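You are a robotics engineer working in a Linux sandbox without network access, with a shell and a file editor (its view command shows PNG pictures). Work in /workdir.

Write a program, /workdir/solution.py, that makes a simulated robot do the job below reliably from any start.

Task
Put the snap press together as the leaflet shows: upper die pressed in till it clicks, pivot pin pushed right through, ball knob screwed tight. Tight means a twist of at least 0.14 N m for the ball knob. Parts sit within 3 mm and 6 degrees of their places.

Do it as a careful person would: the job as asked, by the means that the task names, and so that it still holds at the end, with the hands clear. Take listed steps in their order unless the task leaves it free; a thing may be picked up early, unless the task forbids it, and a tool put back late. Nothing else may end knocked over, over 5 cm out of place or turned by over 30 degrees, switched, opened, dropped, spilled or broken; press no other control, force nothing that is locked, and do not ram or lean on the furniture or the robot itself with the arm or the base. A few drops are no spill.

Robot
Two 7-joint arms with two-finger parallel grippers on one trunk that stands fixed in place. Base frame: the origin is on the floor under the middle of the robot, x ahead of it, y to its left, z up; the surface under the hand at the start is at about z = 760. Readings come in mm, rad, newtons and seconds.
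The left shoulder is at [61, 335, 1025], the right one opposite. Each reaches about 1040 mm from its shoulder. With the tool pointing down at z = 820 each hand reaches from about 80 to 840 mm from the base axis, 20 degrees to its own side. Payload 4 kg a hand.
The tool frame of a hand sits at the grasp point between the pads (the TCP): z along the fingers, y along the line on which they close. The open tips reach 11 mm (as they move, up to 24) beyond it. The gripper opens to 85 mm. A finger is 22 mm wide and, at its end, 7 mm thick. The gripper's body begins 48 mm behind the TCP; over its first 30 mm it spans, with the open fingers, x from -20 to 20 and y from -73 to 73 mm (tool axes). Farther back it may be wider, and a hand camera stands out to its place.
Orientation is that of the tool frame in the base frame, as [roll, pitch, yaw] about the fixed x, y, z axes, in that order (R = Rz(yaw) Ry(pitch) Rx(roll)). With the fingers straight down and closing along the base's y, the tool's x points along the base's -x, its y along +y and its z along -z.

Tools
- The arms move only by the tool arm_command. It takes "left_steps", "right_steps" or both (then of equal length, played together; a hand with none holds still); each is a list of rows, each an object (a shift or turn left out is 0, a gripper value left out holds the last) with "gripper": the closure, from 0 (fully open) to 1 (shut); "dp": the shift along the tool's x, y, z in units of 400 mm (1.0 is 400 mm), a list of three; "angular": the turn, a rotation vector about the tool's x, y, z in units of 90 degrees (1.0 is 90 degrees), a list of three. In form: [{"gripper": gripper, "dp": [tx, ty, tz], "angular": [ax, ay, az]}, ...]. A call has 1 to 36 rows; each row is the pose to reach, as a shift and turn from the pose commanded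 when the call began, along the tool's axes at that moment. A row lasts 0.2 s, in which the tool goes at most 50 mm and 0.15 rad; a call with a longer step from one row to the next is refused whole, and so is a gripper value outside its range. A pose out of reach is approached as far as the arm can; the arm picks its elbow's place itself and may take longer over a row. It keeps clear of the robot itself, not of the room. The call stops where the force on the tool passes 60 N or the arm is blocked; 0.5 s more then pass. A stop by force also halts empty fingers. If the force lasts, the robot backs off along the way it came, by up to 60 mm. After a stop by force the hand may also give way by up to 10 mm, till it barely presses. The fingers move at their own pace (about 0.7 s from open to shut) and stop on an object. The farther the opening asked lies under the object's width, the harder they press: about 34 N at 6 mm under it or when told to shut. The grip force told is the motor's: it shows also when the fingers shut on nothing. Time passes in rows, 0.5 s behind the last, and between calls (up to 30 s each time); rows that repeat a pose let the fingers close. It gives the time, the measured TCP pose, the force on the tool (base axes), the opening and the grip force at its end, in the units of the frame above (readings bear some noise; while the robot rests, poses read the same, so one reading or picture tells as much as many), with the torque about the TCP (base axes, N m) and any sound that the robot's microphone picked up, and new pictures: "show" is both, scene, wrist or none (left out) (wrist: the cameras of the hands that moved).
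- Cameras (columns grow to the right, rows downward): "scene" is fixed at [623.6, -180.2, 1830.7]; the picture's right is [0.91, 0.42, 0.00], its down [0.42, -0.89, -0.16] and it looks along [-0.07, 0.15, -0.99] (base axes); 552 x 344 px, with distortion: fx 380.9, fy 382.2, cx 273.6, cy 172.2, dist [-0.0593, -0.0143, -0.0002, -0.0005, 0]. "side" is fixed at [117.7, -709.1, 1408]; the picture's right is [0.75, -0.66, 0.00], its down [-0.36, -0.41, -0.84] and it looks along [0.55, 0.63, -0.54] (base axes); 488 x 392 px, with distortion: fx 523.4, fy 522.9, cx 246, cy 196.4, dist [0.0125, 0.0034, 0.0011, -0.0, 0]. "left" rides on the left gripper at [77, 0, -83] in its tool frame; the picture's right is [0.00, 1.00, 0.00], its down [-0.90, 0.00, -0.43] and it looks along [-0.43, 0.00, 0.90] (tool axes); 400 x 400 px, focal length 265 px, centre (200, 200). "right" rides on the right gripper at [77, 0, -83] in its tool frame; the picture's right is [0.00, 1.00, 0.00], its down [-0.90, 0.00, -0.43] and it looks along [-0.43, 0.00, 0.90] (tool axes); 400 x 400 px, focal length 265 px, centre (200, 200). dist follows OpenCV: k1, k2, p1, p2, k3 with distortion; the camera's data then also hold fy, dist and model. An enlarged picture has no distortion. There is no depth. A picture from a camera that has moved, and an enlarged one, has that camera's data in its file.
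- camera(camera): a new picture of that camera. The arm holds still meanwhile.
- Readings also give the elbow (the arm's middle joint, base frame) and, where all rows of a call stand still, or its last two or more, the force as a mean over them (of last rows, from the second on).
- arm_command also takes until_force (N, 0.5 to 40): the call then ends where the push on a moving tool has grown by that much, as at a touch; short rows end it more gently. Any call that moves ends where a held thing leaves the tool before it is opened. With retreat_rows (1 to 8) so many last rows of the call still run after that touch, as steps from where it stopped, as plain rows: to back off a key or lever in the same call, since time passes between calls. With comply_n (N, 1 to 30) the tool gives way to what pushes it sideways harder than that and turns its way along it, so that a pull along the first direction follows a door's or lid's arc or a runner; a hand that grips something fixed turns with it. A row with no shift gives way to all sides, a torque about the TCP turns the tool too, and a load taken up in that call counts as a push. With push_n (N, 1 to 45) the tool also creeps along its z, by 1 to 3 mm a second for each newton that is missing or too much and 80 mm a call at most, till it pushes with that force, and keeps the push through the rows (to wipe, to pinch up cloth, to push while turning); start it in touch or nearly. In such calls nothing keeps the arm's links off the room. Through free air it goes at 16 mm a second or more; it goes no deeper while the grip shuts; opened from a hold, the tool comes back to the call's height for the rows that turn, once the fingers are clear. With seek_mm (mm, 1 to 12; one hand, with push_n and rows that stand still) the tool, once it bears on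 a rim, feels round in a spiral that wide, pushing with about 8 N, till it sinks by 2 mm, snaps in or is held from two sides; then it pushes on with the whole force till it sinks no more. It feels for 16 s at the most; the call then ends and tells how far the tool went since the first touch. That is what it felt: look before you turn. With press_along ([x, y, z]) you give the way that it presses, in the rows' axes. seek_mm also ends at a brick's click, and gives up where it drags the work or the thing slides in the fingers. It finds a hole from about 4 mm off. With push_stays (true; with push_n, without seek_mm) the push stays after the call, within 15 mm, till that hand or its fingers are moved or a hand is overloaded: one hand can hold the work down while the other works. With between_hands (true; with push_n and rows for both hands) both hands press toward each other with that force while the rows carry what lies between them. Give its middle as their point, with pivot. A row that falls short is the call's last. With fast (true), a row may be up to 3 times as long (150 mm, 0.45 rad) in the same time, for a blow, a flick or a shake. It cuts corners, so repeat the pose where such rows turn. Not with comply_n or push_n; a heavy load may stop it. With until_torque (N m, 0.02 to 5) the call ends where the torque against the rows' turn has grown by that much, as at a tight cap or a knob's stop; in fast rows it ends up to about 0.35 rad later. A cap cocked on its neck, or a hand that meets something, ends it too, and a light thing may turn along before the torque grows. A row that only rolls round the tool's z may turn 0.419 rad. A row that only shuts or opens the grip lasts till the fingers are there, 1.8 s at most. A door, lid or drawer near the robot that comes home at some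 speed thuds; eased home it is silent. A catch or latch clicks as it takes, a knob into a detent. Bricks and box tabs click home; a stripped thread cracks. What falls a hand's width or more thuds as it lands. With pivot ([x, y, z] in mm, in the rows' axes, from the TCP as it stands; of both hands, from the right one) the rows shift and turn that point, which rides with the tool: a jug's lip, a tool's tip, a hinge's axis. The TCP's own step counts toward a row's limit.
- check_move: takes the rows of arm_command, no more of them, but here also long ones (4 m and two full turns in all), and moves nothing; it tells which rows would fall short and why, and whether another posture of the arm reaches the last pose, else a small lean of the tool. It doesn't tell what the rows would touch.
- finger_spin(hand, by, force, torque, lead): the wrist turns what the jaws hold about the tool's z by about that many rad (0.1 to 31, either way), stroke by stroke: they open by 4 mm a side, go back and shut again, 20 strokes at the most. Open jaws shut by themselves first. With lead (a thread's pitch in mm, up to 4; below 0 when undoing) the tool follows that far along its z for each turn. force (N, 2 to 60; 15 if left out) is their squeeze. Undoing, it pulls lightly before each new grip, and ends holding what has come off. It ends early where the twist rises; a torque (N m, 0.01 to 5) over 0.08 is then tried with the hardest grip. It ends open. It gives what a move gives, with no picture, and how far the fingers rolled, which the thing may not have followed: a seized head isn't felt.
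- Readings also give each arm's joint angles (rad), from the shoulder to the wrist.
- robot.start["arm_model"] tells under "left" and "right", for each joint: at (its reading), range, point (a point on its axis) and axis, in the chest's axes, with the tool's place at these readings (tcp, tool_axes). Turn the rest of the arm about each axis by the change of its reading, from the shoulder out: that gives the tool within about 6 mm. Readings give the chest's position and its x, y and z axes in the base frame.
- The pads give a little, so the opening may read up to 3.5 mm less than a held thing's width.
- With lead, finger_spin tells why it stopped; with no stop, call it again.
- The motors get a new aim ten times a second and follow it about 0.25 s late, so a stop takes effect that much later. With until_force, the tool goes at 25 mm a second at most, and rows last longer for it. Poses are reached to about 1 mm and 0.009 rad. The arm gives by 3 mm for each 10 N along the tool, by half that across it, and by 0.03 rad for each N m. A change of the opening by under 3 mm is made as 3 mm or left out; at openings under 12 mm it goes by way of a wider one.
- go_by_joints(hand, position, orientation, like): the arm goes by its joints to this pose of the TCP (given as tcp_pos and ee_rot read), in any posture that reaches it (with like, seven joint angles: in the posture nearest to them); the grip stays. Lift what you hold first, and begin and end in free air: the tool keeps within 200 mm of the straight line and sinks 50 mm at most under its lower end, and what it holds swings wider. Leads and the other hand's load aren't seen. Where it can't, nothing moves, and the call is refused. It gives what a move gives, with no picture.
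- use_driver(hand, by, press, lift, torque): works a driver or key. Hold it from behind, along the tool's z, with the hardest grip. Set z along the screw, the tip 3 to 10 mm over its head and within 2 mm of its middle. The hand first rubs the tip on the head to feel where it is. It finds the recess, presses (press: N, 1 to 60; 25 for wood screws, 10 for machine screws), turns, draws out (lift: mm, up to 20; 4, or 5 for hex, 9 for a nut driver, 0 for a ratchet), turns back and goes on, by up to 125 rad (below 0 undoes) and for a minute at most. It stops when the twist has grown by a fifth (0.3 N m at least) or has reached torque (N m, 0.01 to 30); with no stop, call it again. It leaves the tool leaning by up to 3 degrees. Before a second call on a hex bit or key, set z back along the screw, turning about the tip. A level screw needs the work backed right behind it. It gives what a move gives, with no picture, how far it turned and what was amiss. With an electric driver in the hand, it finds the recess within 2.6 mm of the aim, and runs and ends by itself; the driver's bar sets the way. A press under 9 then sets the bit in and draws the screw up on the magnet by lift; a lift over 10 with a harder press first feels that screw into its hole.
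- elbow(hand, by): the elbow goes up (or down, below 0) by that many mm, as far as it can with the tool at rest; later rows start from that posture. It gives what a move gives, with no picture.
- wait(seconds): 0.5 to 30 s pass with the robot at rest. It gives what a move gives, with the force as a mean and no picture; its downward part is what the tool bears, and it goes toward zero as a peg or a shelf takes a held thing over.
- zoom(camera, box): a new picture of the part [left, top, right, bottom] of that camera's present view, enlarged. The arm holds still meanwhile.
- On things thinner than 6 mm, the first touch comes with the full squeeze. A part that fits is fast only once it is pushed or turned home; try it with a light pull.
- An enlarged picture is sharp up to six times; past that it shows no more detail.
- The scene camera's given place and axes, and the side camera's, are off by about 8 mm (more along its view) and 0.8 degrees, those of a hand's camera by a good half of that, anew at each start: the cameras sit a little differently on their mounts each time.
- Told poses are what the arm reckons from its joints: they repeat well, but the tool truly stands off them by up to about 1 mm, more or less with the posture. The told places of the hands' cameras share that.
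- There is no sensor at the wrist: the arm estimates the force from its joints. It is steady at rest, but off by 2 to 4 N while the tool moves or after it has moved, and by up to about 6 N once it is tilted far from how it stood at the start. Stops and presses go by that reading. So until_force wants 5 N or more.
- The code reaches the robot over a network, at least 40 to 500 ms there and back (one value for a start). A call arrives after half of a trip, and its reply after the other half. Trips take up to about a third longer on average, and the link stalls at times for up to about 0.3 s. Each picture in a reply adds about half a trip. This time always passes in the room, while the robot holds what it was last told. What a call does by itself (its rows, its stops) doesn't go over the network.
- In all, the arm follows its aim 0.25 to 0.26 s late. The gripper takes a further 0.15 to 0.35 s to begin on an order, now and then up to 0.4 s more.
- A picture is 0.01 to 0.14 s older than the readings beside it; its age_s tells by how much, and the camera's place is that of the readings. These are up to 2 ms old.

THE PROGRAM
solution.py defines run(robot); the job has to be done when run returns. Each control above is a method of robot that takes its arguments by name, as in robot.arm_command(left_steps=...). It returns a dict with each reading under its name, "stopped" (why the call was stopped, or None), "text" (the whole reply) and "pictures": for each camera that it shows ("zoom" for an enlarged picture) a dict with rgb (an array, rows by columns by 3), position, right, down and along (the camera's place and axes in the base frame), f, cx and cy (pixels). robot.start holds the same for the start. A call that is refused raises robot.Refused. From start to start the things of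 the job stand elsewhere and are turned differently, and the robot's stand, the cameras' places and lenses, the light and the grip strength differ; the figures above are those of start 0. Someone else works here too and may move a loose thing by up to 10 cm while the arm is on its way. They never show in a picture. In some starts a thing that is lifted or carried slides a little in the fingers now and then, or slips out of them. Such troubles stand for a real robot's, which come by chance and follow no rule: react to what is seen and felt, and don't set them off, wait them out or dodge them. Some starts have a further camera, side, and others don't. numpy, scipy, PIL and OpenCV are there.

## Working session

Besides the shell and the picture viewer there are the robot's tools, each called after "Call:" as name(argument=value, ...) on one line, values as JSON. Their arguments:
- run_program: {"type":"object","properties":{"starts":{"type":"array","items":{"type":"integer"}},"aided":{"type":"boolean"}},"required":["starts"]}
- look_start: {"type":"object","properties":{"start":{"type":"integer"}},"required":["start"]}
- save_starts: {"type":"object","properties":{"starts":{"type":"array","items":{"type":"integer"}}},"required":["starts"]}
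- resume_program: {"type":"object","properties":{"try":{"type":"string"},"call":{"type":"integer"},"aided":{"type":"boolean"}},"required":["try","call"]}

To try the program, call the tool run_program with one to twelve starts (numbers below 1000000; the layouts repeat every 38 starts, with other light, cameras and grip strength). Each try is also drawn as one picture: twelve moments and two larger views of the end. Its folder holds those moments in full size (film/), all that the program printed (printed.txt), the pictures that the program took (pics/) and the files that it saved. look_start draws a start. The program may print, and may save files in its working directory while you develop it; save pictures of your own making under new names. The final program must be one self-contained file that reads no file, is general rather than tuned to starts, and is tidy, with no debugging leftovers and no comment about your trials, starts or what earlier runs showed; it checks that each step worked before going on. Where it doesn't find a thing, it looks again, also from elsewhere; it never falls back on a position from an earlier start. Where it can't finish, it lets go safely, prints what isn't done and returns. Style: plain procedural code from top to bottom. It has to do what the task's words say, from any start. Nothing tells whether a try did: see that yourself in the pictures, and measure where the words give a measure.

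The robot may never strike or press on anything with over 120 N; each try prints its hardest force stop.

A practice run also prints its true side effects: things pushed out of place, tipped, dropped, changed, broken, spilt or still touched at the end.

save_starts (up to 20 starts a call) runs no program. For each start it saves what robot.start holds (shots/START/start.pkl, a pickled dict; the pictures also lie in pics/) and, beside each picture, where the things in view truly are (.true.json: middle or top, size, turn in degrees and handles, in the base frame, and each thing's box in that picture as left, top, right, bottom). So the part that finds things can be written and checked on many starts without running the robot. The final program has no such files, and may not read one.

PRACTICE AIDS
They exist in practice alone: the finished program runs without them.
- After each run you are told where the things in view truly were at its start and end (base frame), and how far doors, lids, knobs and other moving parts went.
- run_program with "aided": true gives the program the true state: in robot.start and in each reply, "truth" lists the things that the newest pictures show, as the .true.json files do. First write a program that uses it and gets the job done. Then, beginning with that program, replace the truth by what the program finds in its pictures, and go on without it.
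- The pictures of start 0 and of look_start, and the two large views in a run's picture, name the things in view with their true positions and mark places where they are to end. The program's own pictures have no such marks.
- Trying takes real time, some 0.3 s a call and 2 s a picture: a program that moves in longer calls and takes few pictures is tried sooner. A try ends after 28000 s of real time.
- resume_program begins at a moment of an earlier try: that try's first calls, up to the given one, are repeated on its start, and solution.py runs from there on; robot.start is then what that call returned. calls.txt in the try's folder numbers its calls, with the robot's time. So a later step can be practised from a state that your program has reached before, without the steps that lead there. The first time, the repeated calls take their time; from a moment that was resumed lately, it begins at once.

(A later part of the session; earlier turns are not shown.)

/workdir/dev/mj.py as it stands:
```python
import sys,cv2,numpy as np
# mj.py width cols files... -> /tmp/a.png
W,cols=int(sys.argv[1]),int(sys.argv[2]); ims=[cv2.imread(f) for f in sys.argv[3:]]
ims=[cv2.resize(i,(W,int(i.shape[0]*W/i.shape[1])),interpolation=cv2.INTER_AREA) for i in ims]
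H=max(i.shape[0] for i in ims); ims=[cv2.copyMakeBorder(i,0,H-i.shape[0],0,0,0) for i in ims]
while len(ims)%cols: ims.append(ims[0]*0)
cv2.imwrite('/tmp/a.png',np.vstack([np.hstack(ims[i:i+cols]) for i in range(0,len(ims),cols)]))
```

```bash
cd /workdir/runs; grep -v -E "^\[[0-9]+ [0-9]+s\] +(ease|last_look|strokes|v[0-9]+_m_)" 034_start50/log.txt | cut -c1-200 | awk -F'[][ ]' '$2>1150' | head -70; echo; for s in 51 52 53 54 55 56 57 76 79; do echo "== $s"; grep -E "PRINT|STOPPED|heard" 034_start$s/log.txt | grep -v stroke | cut -c1-130 | sed -e 's/; the commanded pose.*//' ; done
```

```text
[1153 2099s]  STOPPED arm_command stopped in row 15 (left hand): the held thing left the tool; the commanded pose is now the measured one
[1154 2101s] PRINT tightening: the fingers lost the knob
[1154 2101s] ===== recover
[1176 2140s]  check knob 0.44 d[ 0.48 -0.7   0.44] tilt[0.1 1. ] yaw 2.3 truth [564.0, -68.0, 997.0] y103.0 t0
[1176 2140s] ===== finish
[1188 2158s]  check pin 0.88 d[ 0.11 -0.57  0.88] tilt[ 0.1 -0.7] yaw -0.0 truth [712.0, 42.0, 968.0] y39.0 t91
[1211 2191s]  STOPPED arm_command stopped in row 15 (left hand): the held thing left the tool; the commanded pose is now the measured one
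[1212 2192s] PRINT tightening: the fingers lost the knob
[1212 2192s] ===== recover
[1236 2226s]  check knob 0.41 d[ 0.42 -0.55  0.41] tilt[0.2 0.9] yaw 2.3 truth [562.0, -65.0, 997.0] y102.0 t0
[1236 2226s] ===== finish
[1248 2240s]  check pin 1.15 d[-0.24 -0.67  1.15] tilt[-0.7 -0.4] yaw -0.0 truth [712.0, 43.0, 968.0] y37.0 t91
[1260 2265s]  STOPPED arm_command stopped in row 15 (left hand): the held thing left the tool; the commanded pose is now the measured one
[1261 2266s] PRINT tightening: the fingers lost the knob
[1261 2266s] ===== recover
[1285 2301s]  check knob 0.42 d[ 0.42 -0.56  0.42] tilt[0.2 0.5] yaw 1.7 truth [562.0, -64.0, 997.0] y102.0 t0
[1285 2301s] ===== finish
[1296 2317s]  check pin 1.17 d[-0.34 -0.81  1.17] tilt[-1.2 -0.8] yaw -0.0 truth [712.0, 43.0, 968.0] y36.0 t91
[1317 2353s]  STOPPED arm_command stopped in row 15 (left hand): the held thing left the tool; the commanded pose is now the measured one
[1318 2354s] PRINT tightening: the fingers lost the knob
[1318 2354s] ===== recover
[1338 2382s]  check knob 0.34 d[ 0.14 -0.99  0.34] tilt[-0.2  1.6] yaw 2.3 truth [557.0, -58.0, 997.0] y100.0 t0
[1338 2382s] ===== finish
[1348 2397s]  check pin 1.24 d[-0.32 -0.83  1.24] tilt[-0.7 -1. ] yaw -0.0 truth [712.0, 44.0, 968.0] y35.0 t91
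[1356 2409s]  REFUSED go_by_joints it found no way there; nothing moved
[1356 2409s]  REFUSED go_by_joints it found no way there; nothing moved
[1356 2409s]  REFUSED go_by_joints it found no way there; nothing moved
[1356 2409s]  REFUSED go_by_joints it found no way there; nothing moved
[1356 2409s]  travel failed right
[1356 2409s] PRINT tightening: the right arm found no way
[1356 2409s] ===== recover
[1376 2438s]  check knob 0.36 d[ 0.13 -0.88  0.36] tilt[-0.1  1.8] yaw 2.2 truth [557.0, -58.0, 997.0] y100.0 t0
[1376 2438s] ===== finish
[1386 2453s]  check pin 1.23 d[-0.38 -0.7   1.23] tilt[-0.7 -1.1] yaw -0.1 truth [712.0, 44.0, 968.0] y35.0 t91
[1394 2465s]  REFUSED go_by_joints it found no way there; nothing moved
[1394 2466s]  REFUSED go_by_joints it found no way there; nothing moved
[1394 2466s]  REFUSED go_by_joints it found no way there; nothing moved
[1394 2466s]  REFUSED go_by_joints it found no way there; nothing moved
[1394 2466s]  travel failed right
[1394 2466s] PRINT tightening: the right arm found no way
[1398 2473s] PRINT Not done: tightening the knob.

== 51
[85 223s] PRINT lower die: the fingers met something on their way to the lower die
[460 838s]  TEXT heard: snap
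[880 1866s] PRINT The press is put together.
== 52
[95 288s] PRINT lower die: the fingers missed the lower die
[134 365s]  STOPPED arm_command stopped in row 1 (right hand): the held thing left the tool
[134 365s] PRINT lower die: the right arm was stopped on its way
[139 375s]  TEXT heard: thud
[330 700s]  STOPPED arm_command stopped in row 7 (left hand): the held thing left the tool
[330 700s] PRINT ram: the ram slipped out of the fingers
[374 775s]  STOPPED go_by_joints stopped (left hand): the held thing left the tool
[374 775s] PRINT ram: the ram slipped out of the fingers
[802 1609s]  TEXT heard: snap
[1012 1972s] PRINT knob: no hand can take the knob where it is
[1043 2013s] PRINT knob: no hand can take the knob where it is
[1073 2069s] PRINT knob: no hand can take the knob where it is
[1101 2115s] PRINT knob: no hand can take the knob where it is
[1128 2152s] PRINT knob: no hand can take the knob where it is
[1153 2189s] PRINT knob: no hand can take the knob where it is
[1181 2227s] PRINT knob: no hand can take the knob where it is
[1186 2235s] PRINT Not done: knob, tightening the knob.
== 53
[101 294s] PRINT lower die: the fingers missed the lower die
[597 1165s]  TEXT heard: snap
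[780 1508s] PRINT lever: the lever didn't go in
[1238 2292s]  STOPPED arm_command stopped in row 22 (left hand): the held thing left the tool
[1239 2294s] PRINT tightening: the fingers lost the knob
[1425 2765s] PRINT The press is put together.
== 54
[163 403s] PRINT spring: the spring is no longer where it was
[602 1214s]  TEXT heard: snap
[1084 2223s] PRINT The press is put together.
== 55
[91 281s]  STOPPED arm_command stopped in row 5 (left hand): the held thing left the tool
[91 281s] PRINT lower die: the lower die slipped out of the fingers
[552 1082s] PRINT ram: the ram isn't in its place
[578 1125s] PRINT ram: the spring isn't in its place
[684 1307s] PRINT spring: the spring was not found
[808 1490s] PRINT spring: the spring was not found
[915 1656s] PRINT spring: the spring was not found
[1011 1798s] PRINT spring: the spring was not found
[1104 1928s] PRINT spring: the spring was not found
[1203 2062s] PRINT spring: the spring was not found
[1223 2097s]  TEXT heard: thud
[1235 2118s] PRINT spring: the frame isn't where it was
[1242 2130s] PRINT Not done: spring, ram, upper die, lever, pin, knob, tightening the knob.
== 56
[382 766s] PRINT upper die: the upper die was not found
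[477 906s] PRINT upper die: the upper die was not found
[567 1049s] PRINT upper die: the upper die was not found
[654 1185s] PRINT upper die: the upper die was not found
[748 1331s] PRINT upper die: the upper die was not found
[830 1448s] PRINT upper die: the upper die was not found
[915 1566s] PRINT upper die: the upper die was not found
[917 1569s] PRINT Not done: upper die, lever, pin, knob, tightening the knob.
== 57
[105 295s]  STOPPED go_by_joints stopped (right hand): the held thing left the tool
[105 295s]  TEXT heard: thud
[105 295s] PRINT lower die: the lower die slipped out of the fingers
[177 413s]  STOPPED go_by_joints stopped (right hand): the held thing left the tool
[177 413s] PRINT lower die: the lower die slipped out of the fingers
[622 1206s]  TEXT heard: snap
[745 1429s] PRINT lever: the lever isn't in its place
[855 1614s] PRINT lever: the lever isn't in its place
[1073 1934s] PRINT pin: the pin didn't go in
[1405 2616s] PRINT The press is put together.
== 76
[456 1014s]  STOPPED arm_command stopped in row 8 (left hand): the arm was blocked
[457 1022s]  STOPPED arm_command stopped in row 8 (left hand): the arm was blocked
[508 1173s]  STOPPED arm_command stopped in row 8 (left hand): the arm was blocked
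[509 1182s]  STOPPED arm_command stopped in row 8 (left hand): the arm was blocked
[554 1315s]  STOPPED arm_command stopped in row 8 (left hand): the arm was blocked
[555 1324s]  STOPPED arm_command stopped in row 8 (left hand): the arm was blocked
[570 1381s] PRINT upper die: the upper die didn't go in
[658 1562s]  STOPPED arm_command stopped in row 8 (left hand): the arm was blocked
[675 1646s]  TEXT heard: snap
[801 1917s]  STOPPED arm_command stopped in row 4 (left hand): the held thing left the tool
[801 1917s] PRINT pin: the pin slipped out of the fingers
[802 1918s]  STOPPED arm_command stopped in row 1 (left hand): the held thing left the tool
[833 1969s] PRINT pin: no hand can take the pin where it is
[852 2001s] PRINT pin: no hand can take the pin where it is
[871 2034s] PRINT pin: no hand can take the pin where it is
[888 2071s] PRINT pin: no hand can take the pin where it is
[905 2109s] PRINT pin: no hand can take the pin where it is
[922 2145s] PRINT pin: no hand can take the pin where it is
[924 2149s] PRINT Not done: pin, knob, tightening the knob.
== 79
[265 540s]  STOPPED arm_command stopped in row 1 (left hand): the held thing left the tool
[265 540s] PRINT ram: the ram slipped out of the fingers
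[492 895s] PRINT upper die: the upper die is no longer where it was
[663 1189s]  TEXT heard: snap
[709 1278s]  STOPPED arm_command stopped in row 5 (right hand): the held thing left the tool
[709 1278s] PRINT lever: the lever slipped out of the fingers
[874 1664s]  TEXT heard: thud, thud
[874 1664s] PRINT lever: the lever didn't go in
[1161 2119s] PRINT pin: the pin didn't go in
[1305 2347s] PRINT pin: the pin didn't go in
[1728 3099s] PRINT tightening: the knob isn't tight
[1949 3393s] PRINT tightening: the knob isn't tight
[2074 3580s]  STOPPED arm_command stopped in row 14 (left hand): the held thing left the tool
[2075 3580s] PRINT tightening: the fingers lost the knob
[2199 3773s] PRINT The press is put together.
```

```bash
cd /workdir/runs; show(){ awk -F'[][ ]' -v a=$2 -v b=$3 '$2>=a && $2<=b' 034_start$1/log.txt | cut -c1-${4:-210}; echo; }; show 51 55 130; show 52 60 200; show 53 70 135
```

```text
[59 162s] calibrated [673.42 -58.96 760.03] -87.2 [0.76 0.82 0.9  0.82 0.83] truth [676.0, -90.0, 872.0] y-87.0 t0 right [ 1.36 -2.56 -4.62 -0.05  0.06  0.28]
[65 181s] v02_survey fra[675 -89 872] lea[960  51 893] kno[765 114 778] low[762 159 775] lev[ 405 -190  768] ram[761 204 812] spr[584 179 776] pin[ 702 -275  778] upp[641  72 772] cra[ 710 -273  770] rac[759 15
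[65 181s] ===== lower die
[73 199s]  v03_r_lowerdie [760.  159.1 785.9] z[0. 0. 1.] sup 0.92 truth [759.0, 158.0, 786.0] y-94.0 t0
[73 199s]  examine lower die [762. 159. 775.] True
[73 202s]  plan left body slope 28 cost 2.0 16
[80 215s]  last_look left lower die [ 1.38  0.37 -0.61]
[83 221s]  ease l went 29.2 short 2.90 F [ 2.07 -2.81  5.1 ]
[85 223s] PRINT lower die: the fingers met something on their way to the lower die
[85 223s] ===== recover
[102 246s] ===== lower die
[118 271s]  v04_r_lowerdie [775.  159.9 785.9] z[0. 0. 1.] sup 0.98 truth [774.0, 159.0, 786.0] y-87.0 t0
[118 271s]  examine lower die [760. 159. 786.] True
[118 272s]  plan left body slope 28 cost 2.0 16
[123 281s]  last_look left lower die [ 1.32  0.97 -0.62]
[126 287s]  ease l went 29.6 short 2.18 F [ 0.39 -4.13  4.7 ]

[64 197s] calibrated [ 553.31 -134.76  760.03] 52.7 [0.92 0.95 0.87 0.84 0.89] truth [571.0, -111.0, 872.0] y53.0 t0 right [ 0.08 -0.11 -4.42 -0.32 -0.35  0.21]
[66 230s] v02_survey fra[ 572 -111  872] lea[835  -6 892] kno[636  99 778] low[636 138 775] lev[ 300 -352  776] ram[638 178 812] spr[396 -92 776] pin[ 492 -292  767] upp[614  31 772] rac[635 133 773] res[ 378 -
[66 230s] ===== lower die
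[74 250s]  v03_r_lowerdie [634.6 140.1 785.9] z[0. 0. 1.] sup 0.94 truth [635.0, 139.0, 786.0] y-101.0 t0
[74 251s]  examine lower die [636. 138. 775.] True
[74 252s]  plan left body slope 28 cost 2.0 18
[81 268s]  last_look left lower die [1.   0.77 0.24]
[95 288s] PRINT lower die: the fingers missed the lower die
[95 288s] ===== recover
[109 311s] ===== lower die
[120 338s]  v04_r_lowerdie [662.7 162.8 785.7] z[ 0. -0.  1.] sup 0.96 truth [663.0, 161.0, 786.0] y-91.0 t0
[120 339s]  examine lower die [635. 140. 786.] True
[120 339s]  plan right body slope 27 cost 2.4 6
[131 358s]  last_look right lower die [ 0.92 -1.01  0.44]
[134 365s]  STOPPED arm_command stopped in row 1 (right hand): the held thing left the tool; the commanded pose is now the measured one
[134 365s] PRINT lower die: the right arm was stopped on its way
[134 365s] ===== recover
[139 375s]  TEXT heard: thud
[143 382s] ===== lower die
[153 399s]  v05_r_lowerdie [660.2 163.2 786.3] z[-0. -0.  1.] sup 0.98 truth [661.0, 163.0, 786.0] y-92.0 t0
[153 400s]  examine lower die [663. 163. 786.] True
[153 400s]  plan right body slope 27 cost 2.6 6
[164 418s]  last_look right lower die [0.89 0.01 0.35]
[170 424s]  grip right lower die 32.0 -> 23.7 [ 3.6 -1.6  0.3]

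[71 233s] v02_survey fra[649  39 872] lea[737 295 892] kno[534 234 778] low[505 261 775] lev[ 627 -200  777] ram[475 290 812] spr[541 -29 776] pin[ 805 -100  778] upp[389 135 772] cra[812 -95 770] rac[507 259 7
[71 233s] ===== lower die
[77 251s]  v03_r_lowerdie [504.2 260.8 786. ] z[0. 0. 1.] sup 0.98 truth [505.0, 261.0, 786.0] y-44.0 t0
[77 252s]  examine lower die [505. 261. 775.] True
[77 254s]  plan right body slope 28 cost 2.0 18
[90 274s]  last_look right lower die [ 1.19  0.64 -0.21]
[101 294s] PRINT lower die: the fingers missed the lower die
[101 294s] ===== recover
[122 322s] ===== lower die
[133 343s]  v04_r_lowerdie [507.9 287.2 786. ] z[ 0. -0.  1.] sup 0.98 truth [509.0, 287.0, 786.0] y-23.0 t0
[133 344s]  examine lower die [504. 261. 786.] True
[133 345s]  plan right body slope 27 cost 2.4 18
```

```bash
cd /workdir/runs; ls 034_start52 | head -30 | tr '\n' ' '; ls 034_start52/pics | sed -n 20,60p | tr '\n' ' '; sed -n 78,142p 034_start52/calls.txt | cut -c1-200
```

```text
calls.txt film film.png log.txt pics printed.txt solution.py state_1012.pkl state_1036.pkl state_1043.pkl state_1056.pkl state_1073.pkl state_109.pkl state_1093.pkl state_1101.pkl state_1119.pkl state_1128.pkl state_1145.pkl state_1153.pkl state_1172.pkl state_134.pkl state_143.pkl state_238.pkl state_308.pkl state_330.pkl state_349.pkl state_374.pkl state_393.pkl state_66.pkl state_676.pkl 013_zoom.png 020_zoom.json 020_zoom.png 024_zoom.json 024_zoom.png 033_zoom.json 033_zoom.png 040_zoom.json 040_zoom.png 047_zoom.json 047_zoom.png 062_zoom.json 062_zoom.png 066_zoom.json 066_zoom.png 070_zoom.json 070_zoom.png 072_zoom.json 072_zoom.png 082_zoom.json 082_zoom.png 091_zoom.json 091_zoom.png 095_zoom.json 095_zoom.png 1003_zoom.json 1003_zoom.png 1007_zoom.json 1007_zoom.png 1012_zoom.json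 1012_zoom.png 1019_zoom.json 1019_zoom.png 1021_zoom.json 1021_zoom.png 1023_zoom.json 1023_zoom.png 1025_zoom.json 1025_zoom.png 1029_zoom.json 1029_zoom.png 78 191.2 s go_by_joints
79 194.1 s go_by_joints
80 195.1 s go_by_joints
81 195.4 s zoom
82 197.6 s arm_command
83 198.9 s arm_command
84 200.8 s arm_command
85 201.7 s arm_command
86 202.6 s arm_command
87 204.9 s arm_command
88 205.9 s arm_command
89 206.8 s arm_command
90 207.8 s arm_command
91 208.7 s arm_command
92 209.6 s arm_command
93 211.2 s arm_command
94 212.9 s arm_command
95 214.8 s arm_command
96 216.2 s go_by_joints
97 218.4 s go_by_joints
98 220.7 s go_by_joints
99 222.9 s go_by_joints
100 225.2 s go_by_joints
101 227.2 s arm_command
102 231.4 s go_by_joints
103 235.5 s go_by_joints
104 235.7 s zoom
105 238.2 s go_by_joints
106 240.3 s go_by_joints
107 242.3 s go_by_joints
108 244.2 s go_by_joints
109 244.5 s zoom
110 248.7 s go_by_joints
111 250.8 s go_by_joints
112 253.1 s go_by_joints
113 255.3 s go_by_joints
114 259.6 s go_by_joints
115 263.6 s go_by_joints
116 267.7 s go_by_joints
117 271.8 s go_by_joints
118 272.0 s zoom
119 277.8 s go_by_joints
120 278.1 s zoom
121 282.1 s go_by_joints
122 283.9 s go_by_joints
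123 285.7 s go_by_joints
124 287.3 s go_by_joints
125 289.2 s arm_command
126 292.4 s go_by_joints
127 295.4 s go_by_joints
128 298.4 s go_by_joints
129 301.5 s go_by_joints
130 303.0 s go_by_joints
131 303.3 s zoom
132 305.6 s arm_command
133 308.3 s arm_command
134 309.2 s arm_command
135 311.0 s go_by_joints
136 313.1 s go_by_joints
137 315.1 s go_by_joints
138 316.9 s go_by_joints
139 319.6 s arm_command
140 319.9 s zoom
141 323.6 s go_by_joints
142 326.9 s go_by_joints
```

```bash
cd /workdir/runs/034_start52; ls pics/*.png | sed 's/pics\///' | sort -n | sed -n 12,30p | tr '\n' ' '; python3 ../../dev/mj.py 400 4 $(ls pics/*.png | sed 's/pics\///' | sort -n | sed -n 17,28p | sed 's/^/pics\//')
```

```text
024_zoom.png 033_zoom.png 040_zoom.png 047_zoom.png 062_zoom.png 066_zoom.png 070_zoom.png 072_zoom.png 082_zoom.png 091_zoom.png 095_zoom.png 104_zoom.png 130_zoom.png 136_zoom.png 146_zoom.png 149_zoom.png 161_zoom.png 171_zoom.png 174_zoom.png 
```

View /tmp/a.png

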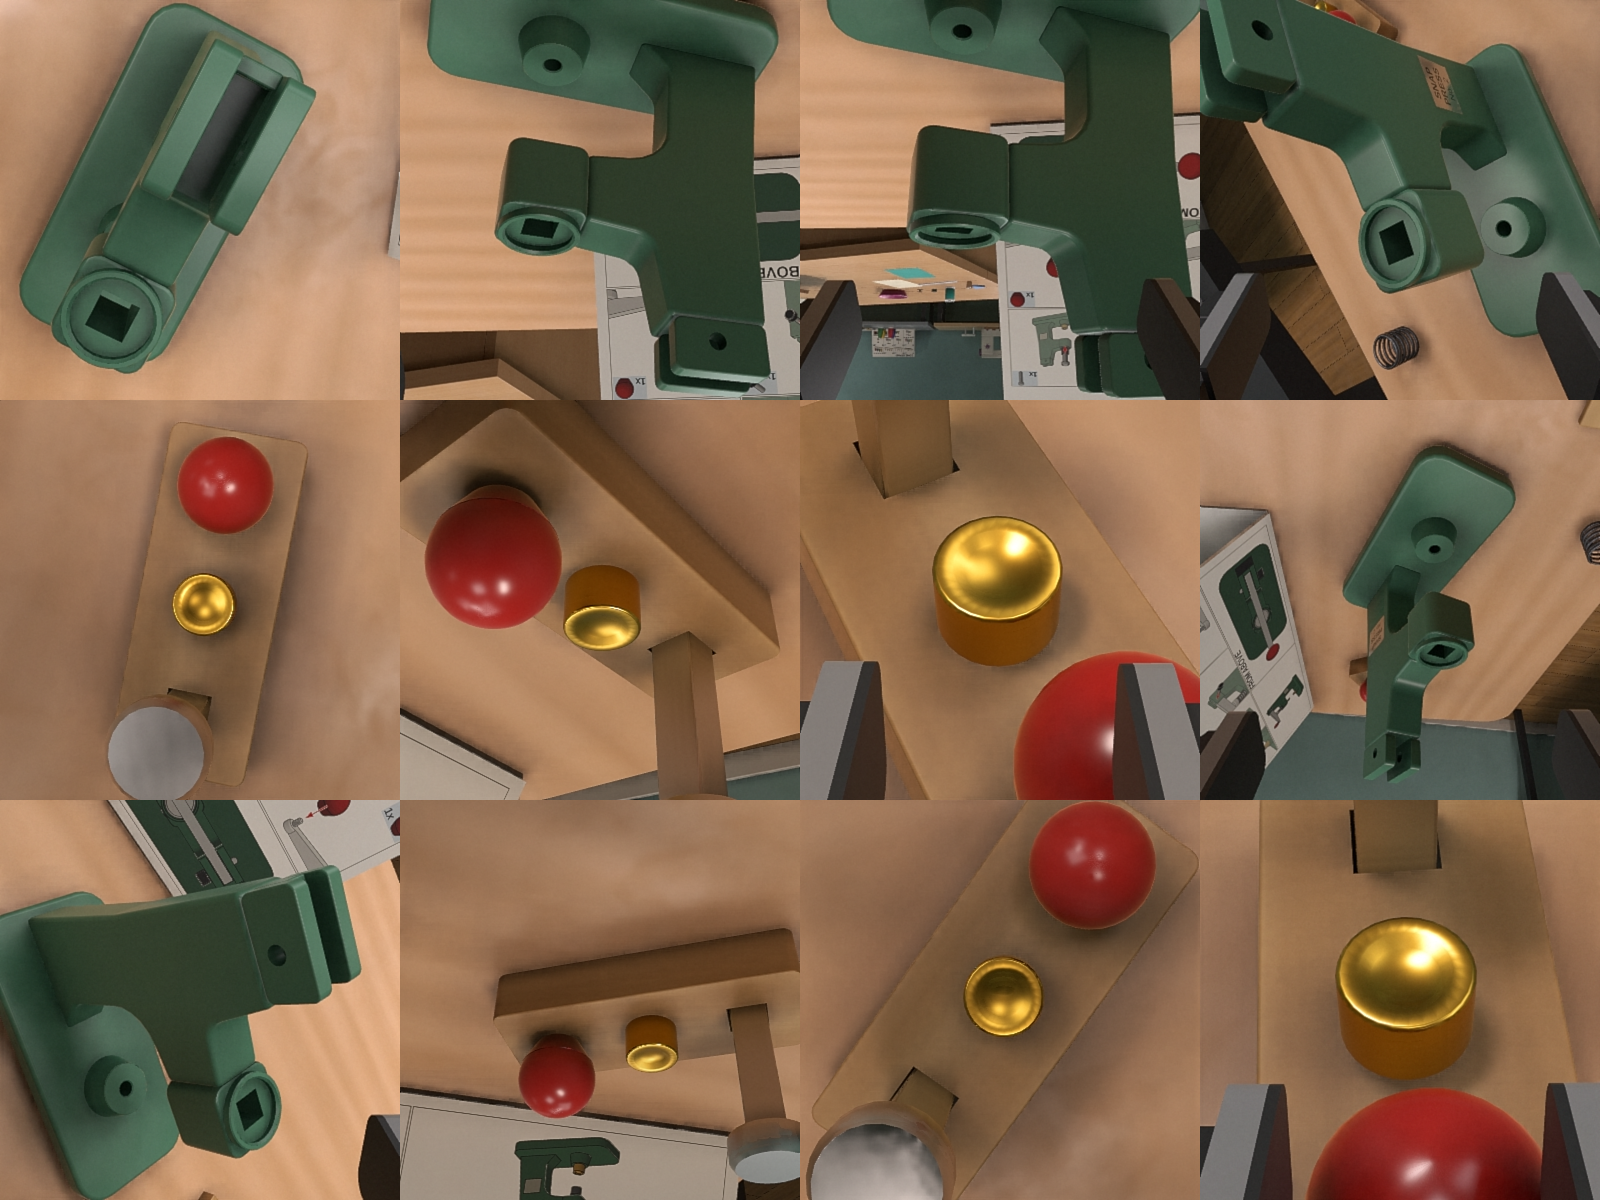

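```bash
cd /workdir/runs; show(){ awk -F'[][ ]' -v a=$2 -v b=$3 '$2>=a && $2<=b' 034_start$1/log.txt | cut -c1-${4:-230}; echo; }; show 53 612 900; show 57 640 1200
```

```text
[618 1209s]  v17_m_upperdie moved [-0.33 -0.96 -0.18] [-0.1  0.5  0. ] sup [1.   0.98] [0.96 0.97] frame moved [ 0.  -0.6] 
[618 1209s]  check upper die -0.21 d[-0.29 -0.4  -0.21] tilt[0.5 0.1] yaw 0.1 truth [630.0, 63.0, 860.0] y-92.0 t180
[618 1209s] ===== lever
[629 1237s]  v18_r_lever [ 627.2 -198.6  783.6] z[0.02 0.02 1.  ] sup 0.95 truth [626.0, -198.0, 785.0] y131.0 t0
[629 1237s]  examine lever [ 627. -200.  777.] True
[629 1238s]  plan right -95 slope 88 cost 7.4 22
[635 1252s]  last_look right lever [ 1.86 -1.82 -0.36]
[641 1258s]  hold_down left 10 False [ 1.3 -0.8  0. ] slope 89
[642 1260s]  grip right lever 20.4 -> 12.0 [2.2 0.  1. ]
[644 1266s]  hand_over right [532. 196. 910.]
[659 1299s]  v19_m_lever moved [ 1.5  -0.24 -0.92] [-0.1 -2.9 -0.2] sup [0.94 0.79] [1.   0.87] frame moved [1.5 0.2] 
[664 1308s]  grip left lever 30.0 -> 22.0 [ 2.2  8.9 -1.5]
[711 1395s]  v20_m_lever moved [ 5.03 -0.64  1.27] [-0.3  3.1 -0. ] sup [0.93 0.97 0.91] [0.87 0.91 0.87] frame moved [-0.9 -0.6] 
[722 1416s]  ease l went 15.4 short 6.23 F [-1.48  1.71 -2.8 ]
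[736 1440s]  v21_m_lever moved [ 0.28 -0.36 -0.38] [ 0.3 -0.   0.1] sup [0.86 0.95 0.9 ] [0.88 0.96 0.88] frame moved [0.3 0.1] 
[750 1458s]  ease l went 15.4 short 6.81 F [-1.96  2.06 -2.  ]
[764 1482s]  v22_m_lever moved [0.39 0.36 0.28] [-0.3 -0.   0.2] sup [0.87 0.92 0.87] [0.87 0.93 0.89] frame moved [-0.   0.1] 
[778 1505s]  ease l went 16.4 short 6.42 F [-2.78  1.79 -2.  ]
[780 1508s] PRINT lever: the lever didn't go in
[780 1508s] ===== recover
[824 1593s]  v23_m_upperdie moved [-0.4  -0.25 -0.07] [-0.1 -0.5  0. ] sup [0.99 0.99] [0.98 1.  ] frame moved [-0.5 -0.4] 
[824 1593s]  check upper die -0.20 d[-0.1  -0.13 -0.2 ] tilt[0.1 0.3] yaw 0.1 truth [630.0, 63.0, 860.0] y-92.0 t180
[824 1593s] ===== lever
[829 1607s]  hand_over left [531. 157. 935.]
[849 1640s]  v24_m_lever moved [-1.33  0.03  7.28] [-0.8 15.5  0. ] sup [0.83 0.93] [0.9  0.89] frame moved [0.2 0.6] 
[861 1654s]  grip right lever 20.0 -> 12.0 [ 1.3 -0.8  1. ]
[866 1666s]  hand_over right [575. -76. 895.]
[884 1705s]  v25_m_lever moved [-4.64  0.32  2.03] [-0.8  0.7  0.3] sup [0.95 0.85] [0.92 0.81] frame moved [-0.6 -0.2] 
[896 1723s]  grip left lever 30.0 -> 22.0 [ 0.8  3.7 -3.6]

[645 1247s]  v20_m_upperdie moved [ 0.4   0.01 -0.17] [-0.5 -0.  -0. ] sup [1.   0.96] [0.98 0.81] frame moved [ 0.3 -0.2] 
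[645 1247s]  check upper die -0.35 d[ 0.19  0.21 -0.35] tilt[0.1 0.4] yaw -0.3 truth [463.0, 5.0, 860.0] y64.0 t180
[645 1247s] ===== lever
[656 1276s]  v21_r_lever [ 402.2 -300.8  783. ] z[0.02 0.   1.  ] sup 0.95 truth [401.0, -302.0, 785.0] y-81.0 t0
[656 1276s]  examine lever [ 397. -320.  777.] True
[656 1277s]  plan right -95 slope 49 cost 0.9 24
[660 1288s]  last_look right lever [-1.17  1.32  1.53]
[667 1295s]  grip right lever 20.0 -> 12.0 [0.3 0.4 0.3]
[698 1364s]  v22_m_lever moved [ 2.66 -0.04 -1.47] [ 1.2 -2.  -0.7] sup [0.78 0.88 0.92] [0.93 0.8  0.85] frame moved [-0.9 -0.1] 
[733 1415s]  v23_m_lever moved [-2.31  0.35  0.55] [ 0.2  0.3 -0.1] sup [0.87 0.96] [0.92 0.85] frame moved [ 0.6 -0.2] 
[745 1429s]  v24_m_lever moved [-1.29  0.66  0.04] [ 0.4 -0.4 -0.1] sup [0.89 0.97 0.91 0.91] [0.91 0.85 0.8  0.79] frame moved [0.4 0.3] 
[745 1429s] PRINT lever: the lever isn't in its place
[745 1429s] ===== recover
[777 1468s]  v25_m_upperdie moved [ 0.44  0.6  -0.06] [ 0.2 -0.1 -0.1] sup [0.97 0.99] [0.85 0.89] frame moved [0.1 0.6] 
[777 1468s]  check upper die -0.36 d[ 0.53  0.2  -0.36] tilt[-0.   0.2] yaw -0.4 truth [463.0, 5.0, 860.0] y64.0 t180
[777 1468s] ===== lever
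[784 1485s]  v26_r_lever [465.4   8.4 973.4] z[-0.08 -0.    1.  ] sup 0.89 truth [463.0, 8.0, 974.0] y-83.0 t0
[784 1485s]  examine lever [464.   8. 974.] True
[784 1485s]  plan left -95 slope 85 cost 0.3 42
[787 1492s]  last_look left lever [-0.63  0.29  0.2 ]
[795 1499s]  grip left lever 19.6 -> 12.0 [-3.3 -0.1  1.4]
[814 1547s]  v27_m_lever moved [-1.25 -0.8   0.7 ] [  1.5 -10.5   0. ] sup [0.97 0.92 0.96] [0.71 0.81 0.95] frame moved [-0.  -0.7] 
[845 1597s]  v28_m_lever moved [ 0.14 -0.52 -0.93] [ 0.  -1.9  0.9] sup [0.84 0.28] [0.83 0.78] frame moved [1.8 0.6] 
[855 1614s]  v29_m_lever moved [-0.36 -0.61  0.02] [ 0.  -0.3  0.9] sup [0.83 0.2  0.83 0.59] [0.83 0.76 0.86 0.9 ] frame moved [ 0.3 -0.3] 
[855 1614s] PRINT lever: the lever isn't in its place
[855 1614s] ===== recover
[883 1652s]  v30_m_upperdie moved [ 0.68 -1.55 -0.06] [ 0.   0.3 -0.1] sup [0.96 0.96] [0.99 0.81] frame moved [ 1.  -0.9] 
[883 1652s]  check upper die -0.43 d[ 0.24 -0.51 -0.43] tilt[0.3 0.2] yaw -0.5 truth [463.0, 4.0, 860.0] y64.0 t180
[883 1652s] ===== lever
[895 1672s]  v31_r_lever [462.6   6.5 975.5] z[-0.07  0.13  0.99] sup 0.95 truth [461.0, 6.0, 976.0] y-82.0 t8
[895 1672s]  examine lever [462.   7. 974.] True
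[895 1673s]  plan left -95 slope 81 cost 0.2 42
[899 1684s]  last_look left lever [0.13 1.38 0.23]
[908 1691s]  grip left lever 20.5 -> 12.0 [-1.7  1.1  3.1]
[929 1737s]  v32_m_lever moved [-0.26 -0.7   0.95] [ 1.  -0.9 -0.2] sup [0.94 0.93 0.89] [0.81 0.81 0.94] frame moved [-0.5  0.7] 
[941 1753s]  ease l went 4.1 short 1.99 F [0.46 2.06 1.1 ]
[963 1785s]  v33_m_lever moved [0.11 0.46 0.24] [ 0.1 -0.4  0.1] sup [0.96 0.83] [0.8  0.78] frame moved [1.2 0.5] 
[963 1785s]  check lever 0.30 d[-1.17 -0.09  0.3 ] tilt[-0.4 -0.1] yaw 0.1 truth [462.0, 6.0, 974.0] y-83.0 t0
[963 1785s] ===== pin
[972 1800s]  v34_r_pin [ 568.6 -329.7  777.4] z[-0.96 -0.29 -0.01] sup 0.92 truth [566.0, -330.0, 778.0] y-70.0 t90
[972 1800s]  examine pin [ 570. -345.  778.] True
[972 1800s]  plan left head slope 56 cost 4.6 2
[982 1812s]  last_look left pin [ 0.58 -1.2  -0.11]
[992 1821s]  grip left pin 26.0 -> 17.9 [0.3 0.3 0.7]
[1015 1856s]  v35_m_pin moved [-0.48  0.1  -2.02] [-0.4 -0.3 -0.6] sup [0.93 0.93 0.93] [0.78 0.93 0.85] frame moved [-0.8 -0.1] lever d[-1.17 -0.09  0.3 ] tilt[-0.4 -0.1] yaw 0.1 [0.   0.85 0.42]
[1022 1861s]  frame_given 2.16 [-1.8   0.94  0.89]
[1024 1863s]  frame_given -2.50 [0.22 0.99 2.4 ]
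[1026 1866s]  frame_given -3.01 [0.32 1.77 0.4 ]
[1028 1871s]  frame_given -3.46 [-0.63 -1.73  1.3 ]
[1029 1875s]  ease l went 7.3 short 2.03 F [-0.52 -1.64  4.  ]
[1041 1894s]  v36_m_pin moved [ 0.07  0.16 -0.  ] [ 0.3 -3.9  1. ] sup [0.92 0.9  0.89] [0.71 0.87 0.78] frame moved [-0.8 -0.3] lever d[-1.17 -0.09  0.3 ] tilt[-0.4 -0.1] yaw 0.1 [0.   0.95 0.78]
[1047 1899s]  frame_given 0.26 [-1.84  1.33 -1.91]
[1048 1902s]  ease l went 2.5 short 5.38 F [-2.02 -3.27  0.71]
[1062 1923s]  v37_m_pin moved [ 0.06  0.2  -0.29] [-0.   0.9 -0.2] sup [0.92 0.93 0.97] [0.68 0.88 0.74] frame moved [0.  0.1] lever d[-1.17 -0.09  0.3 ] tilt[-0.4 -0.1] yaw 0.1 [0.   0.66 0.98]
[1069 1929s]  frame_given -1.96 [-2.09  1.87 -0.61]
[1071 1932s]  frame_given 1.13 [-2.37  2.81 -0.72]
[1073 1934s] PRINT pin: the pin didn't go in
[1073 1934s] ===== recover
[1102 1980s]  v38_m_lever moved [0.15 0.24 0.11] [-0.1 -0.   0.1] sup [0.9  0.96] [0.82 0.82] frame moved [-0.2  0.1] 
[1102 1980s]  check lever 0.25 d[-0.65 -0.12  0.25] tilt[-0.4  0.1] yaw 0.1 truth [462.0, 6.0, 974.0] y-83.0 t0
[1102 1980s] ===== pin
[1135 2027s]  v39_m_pin moved [-0.78 -0.19 -1.17] [ 0.1 -1.1  0.1] sup [1.   0.96 0.93] [0.81 0.82 0.71] frame moved [ 1.1 -0.3] lever d[-0.65 -0.12  0.25] tilt[-0.4  0.1] yaw 0.1 [0.   0.84 0.47]
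[1142 2033s]  frame_given 1.81 [-2.47  2.03  0.48]
[1144 2036s]  frame_given 1.63 [-0.84  2.13  1.39]
[1145 2040s]  ease l went 8.2 short 1.60 F [0.5  0.04 2.2 ]
[1146 2041s]  frame_given -1.68 [0.5  0.04 2.2 ]
[1148 2050s]  ease l went 12.2 short 2.26 F [ 0.   -5.43  2.72]
[1161 2074s]  v40_m_pin moved [-0.14  0.08  0.75] [ 0.3 -3.2  0.6] sup [0.94 0.93 0.95] [0.78 0.78 0.79] frame moved [0.2 0.1] lever d[-0.65 -0.12  0.25] tilt[-0.4  0.1] yaw 0.1 [0.   0.87 0.52]
[1168 2081s]  frame_given 1.95 [ 0.34  2.68 -0.11]
[1169 2085s]  ease l went 2.8 short 5.23 F [-1.54 -2.52  1.3 ]
[1184 2115s]  v41_m_pin moved [ 0.31 -0.12 -1.27] [-0.4  2.2 -0.8] sup [0.89 0.86 0.93] [0.65 0.89 0.81] frame moved [-0.9  0. ] lever d[-0.65 -0.12  0.25] tilt[-0.4  0.1] yaw 0.1 [1.   0.6  0.86]
[1191 2123s]  frame_given 1.62 [-0.24  0.43 -1.5 ]
[1193 2126s]  frame_given 1.69 [1.   1.59 0.3 ]
[1195 2132s]  frame_given -0.90 [0.93 1.8  0.7 ]
[1196 2137s]  ease l went 11.0 short 1.85 F [ 0.73 -2.9   3.12]
[1197 2138s]  frame_given -4.45 [ 0.73 -2.9   3.12]
```

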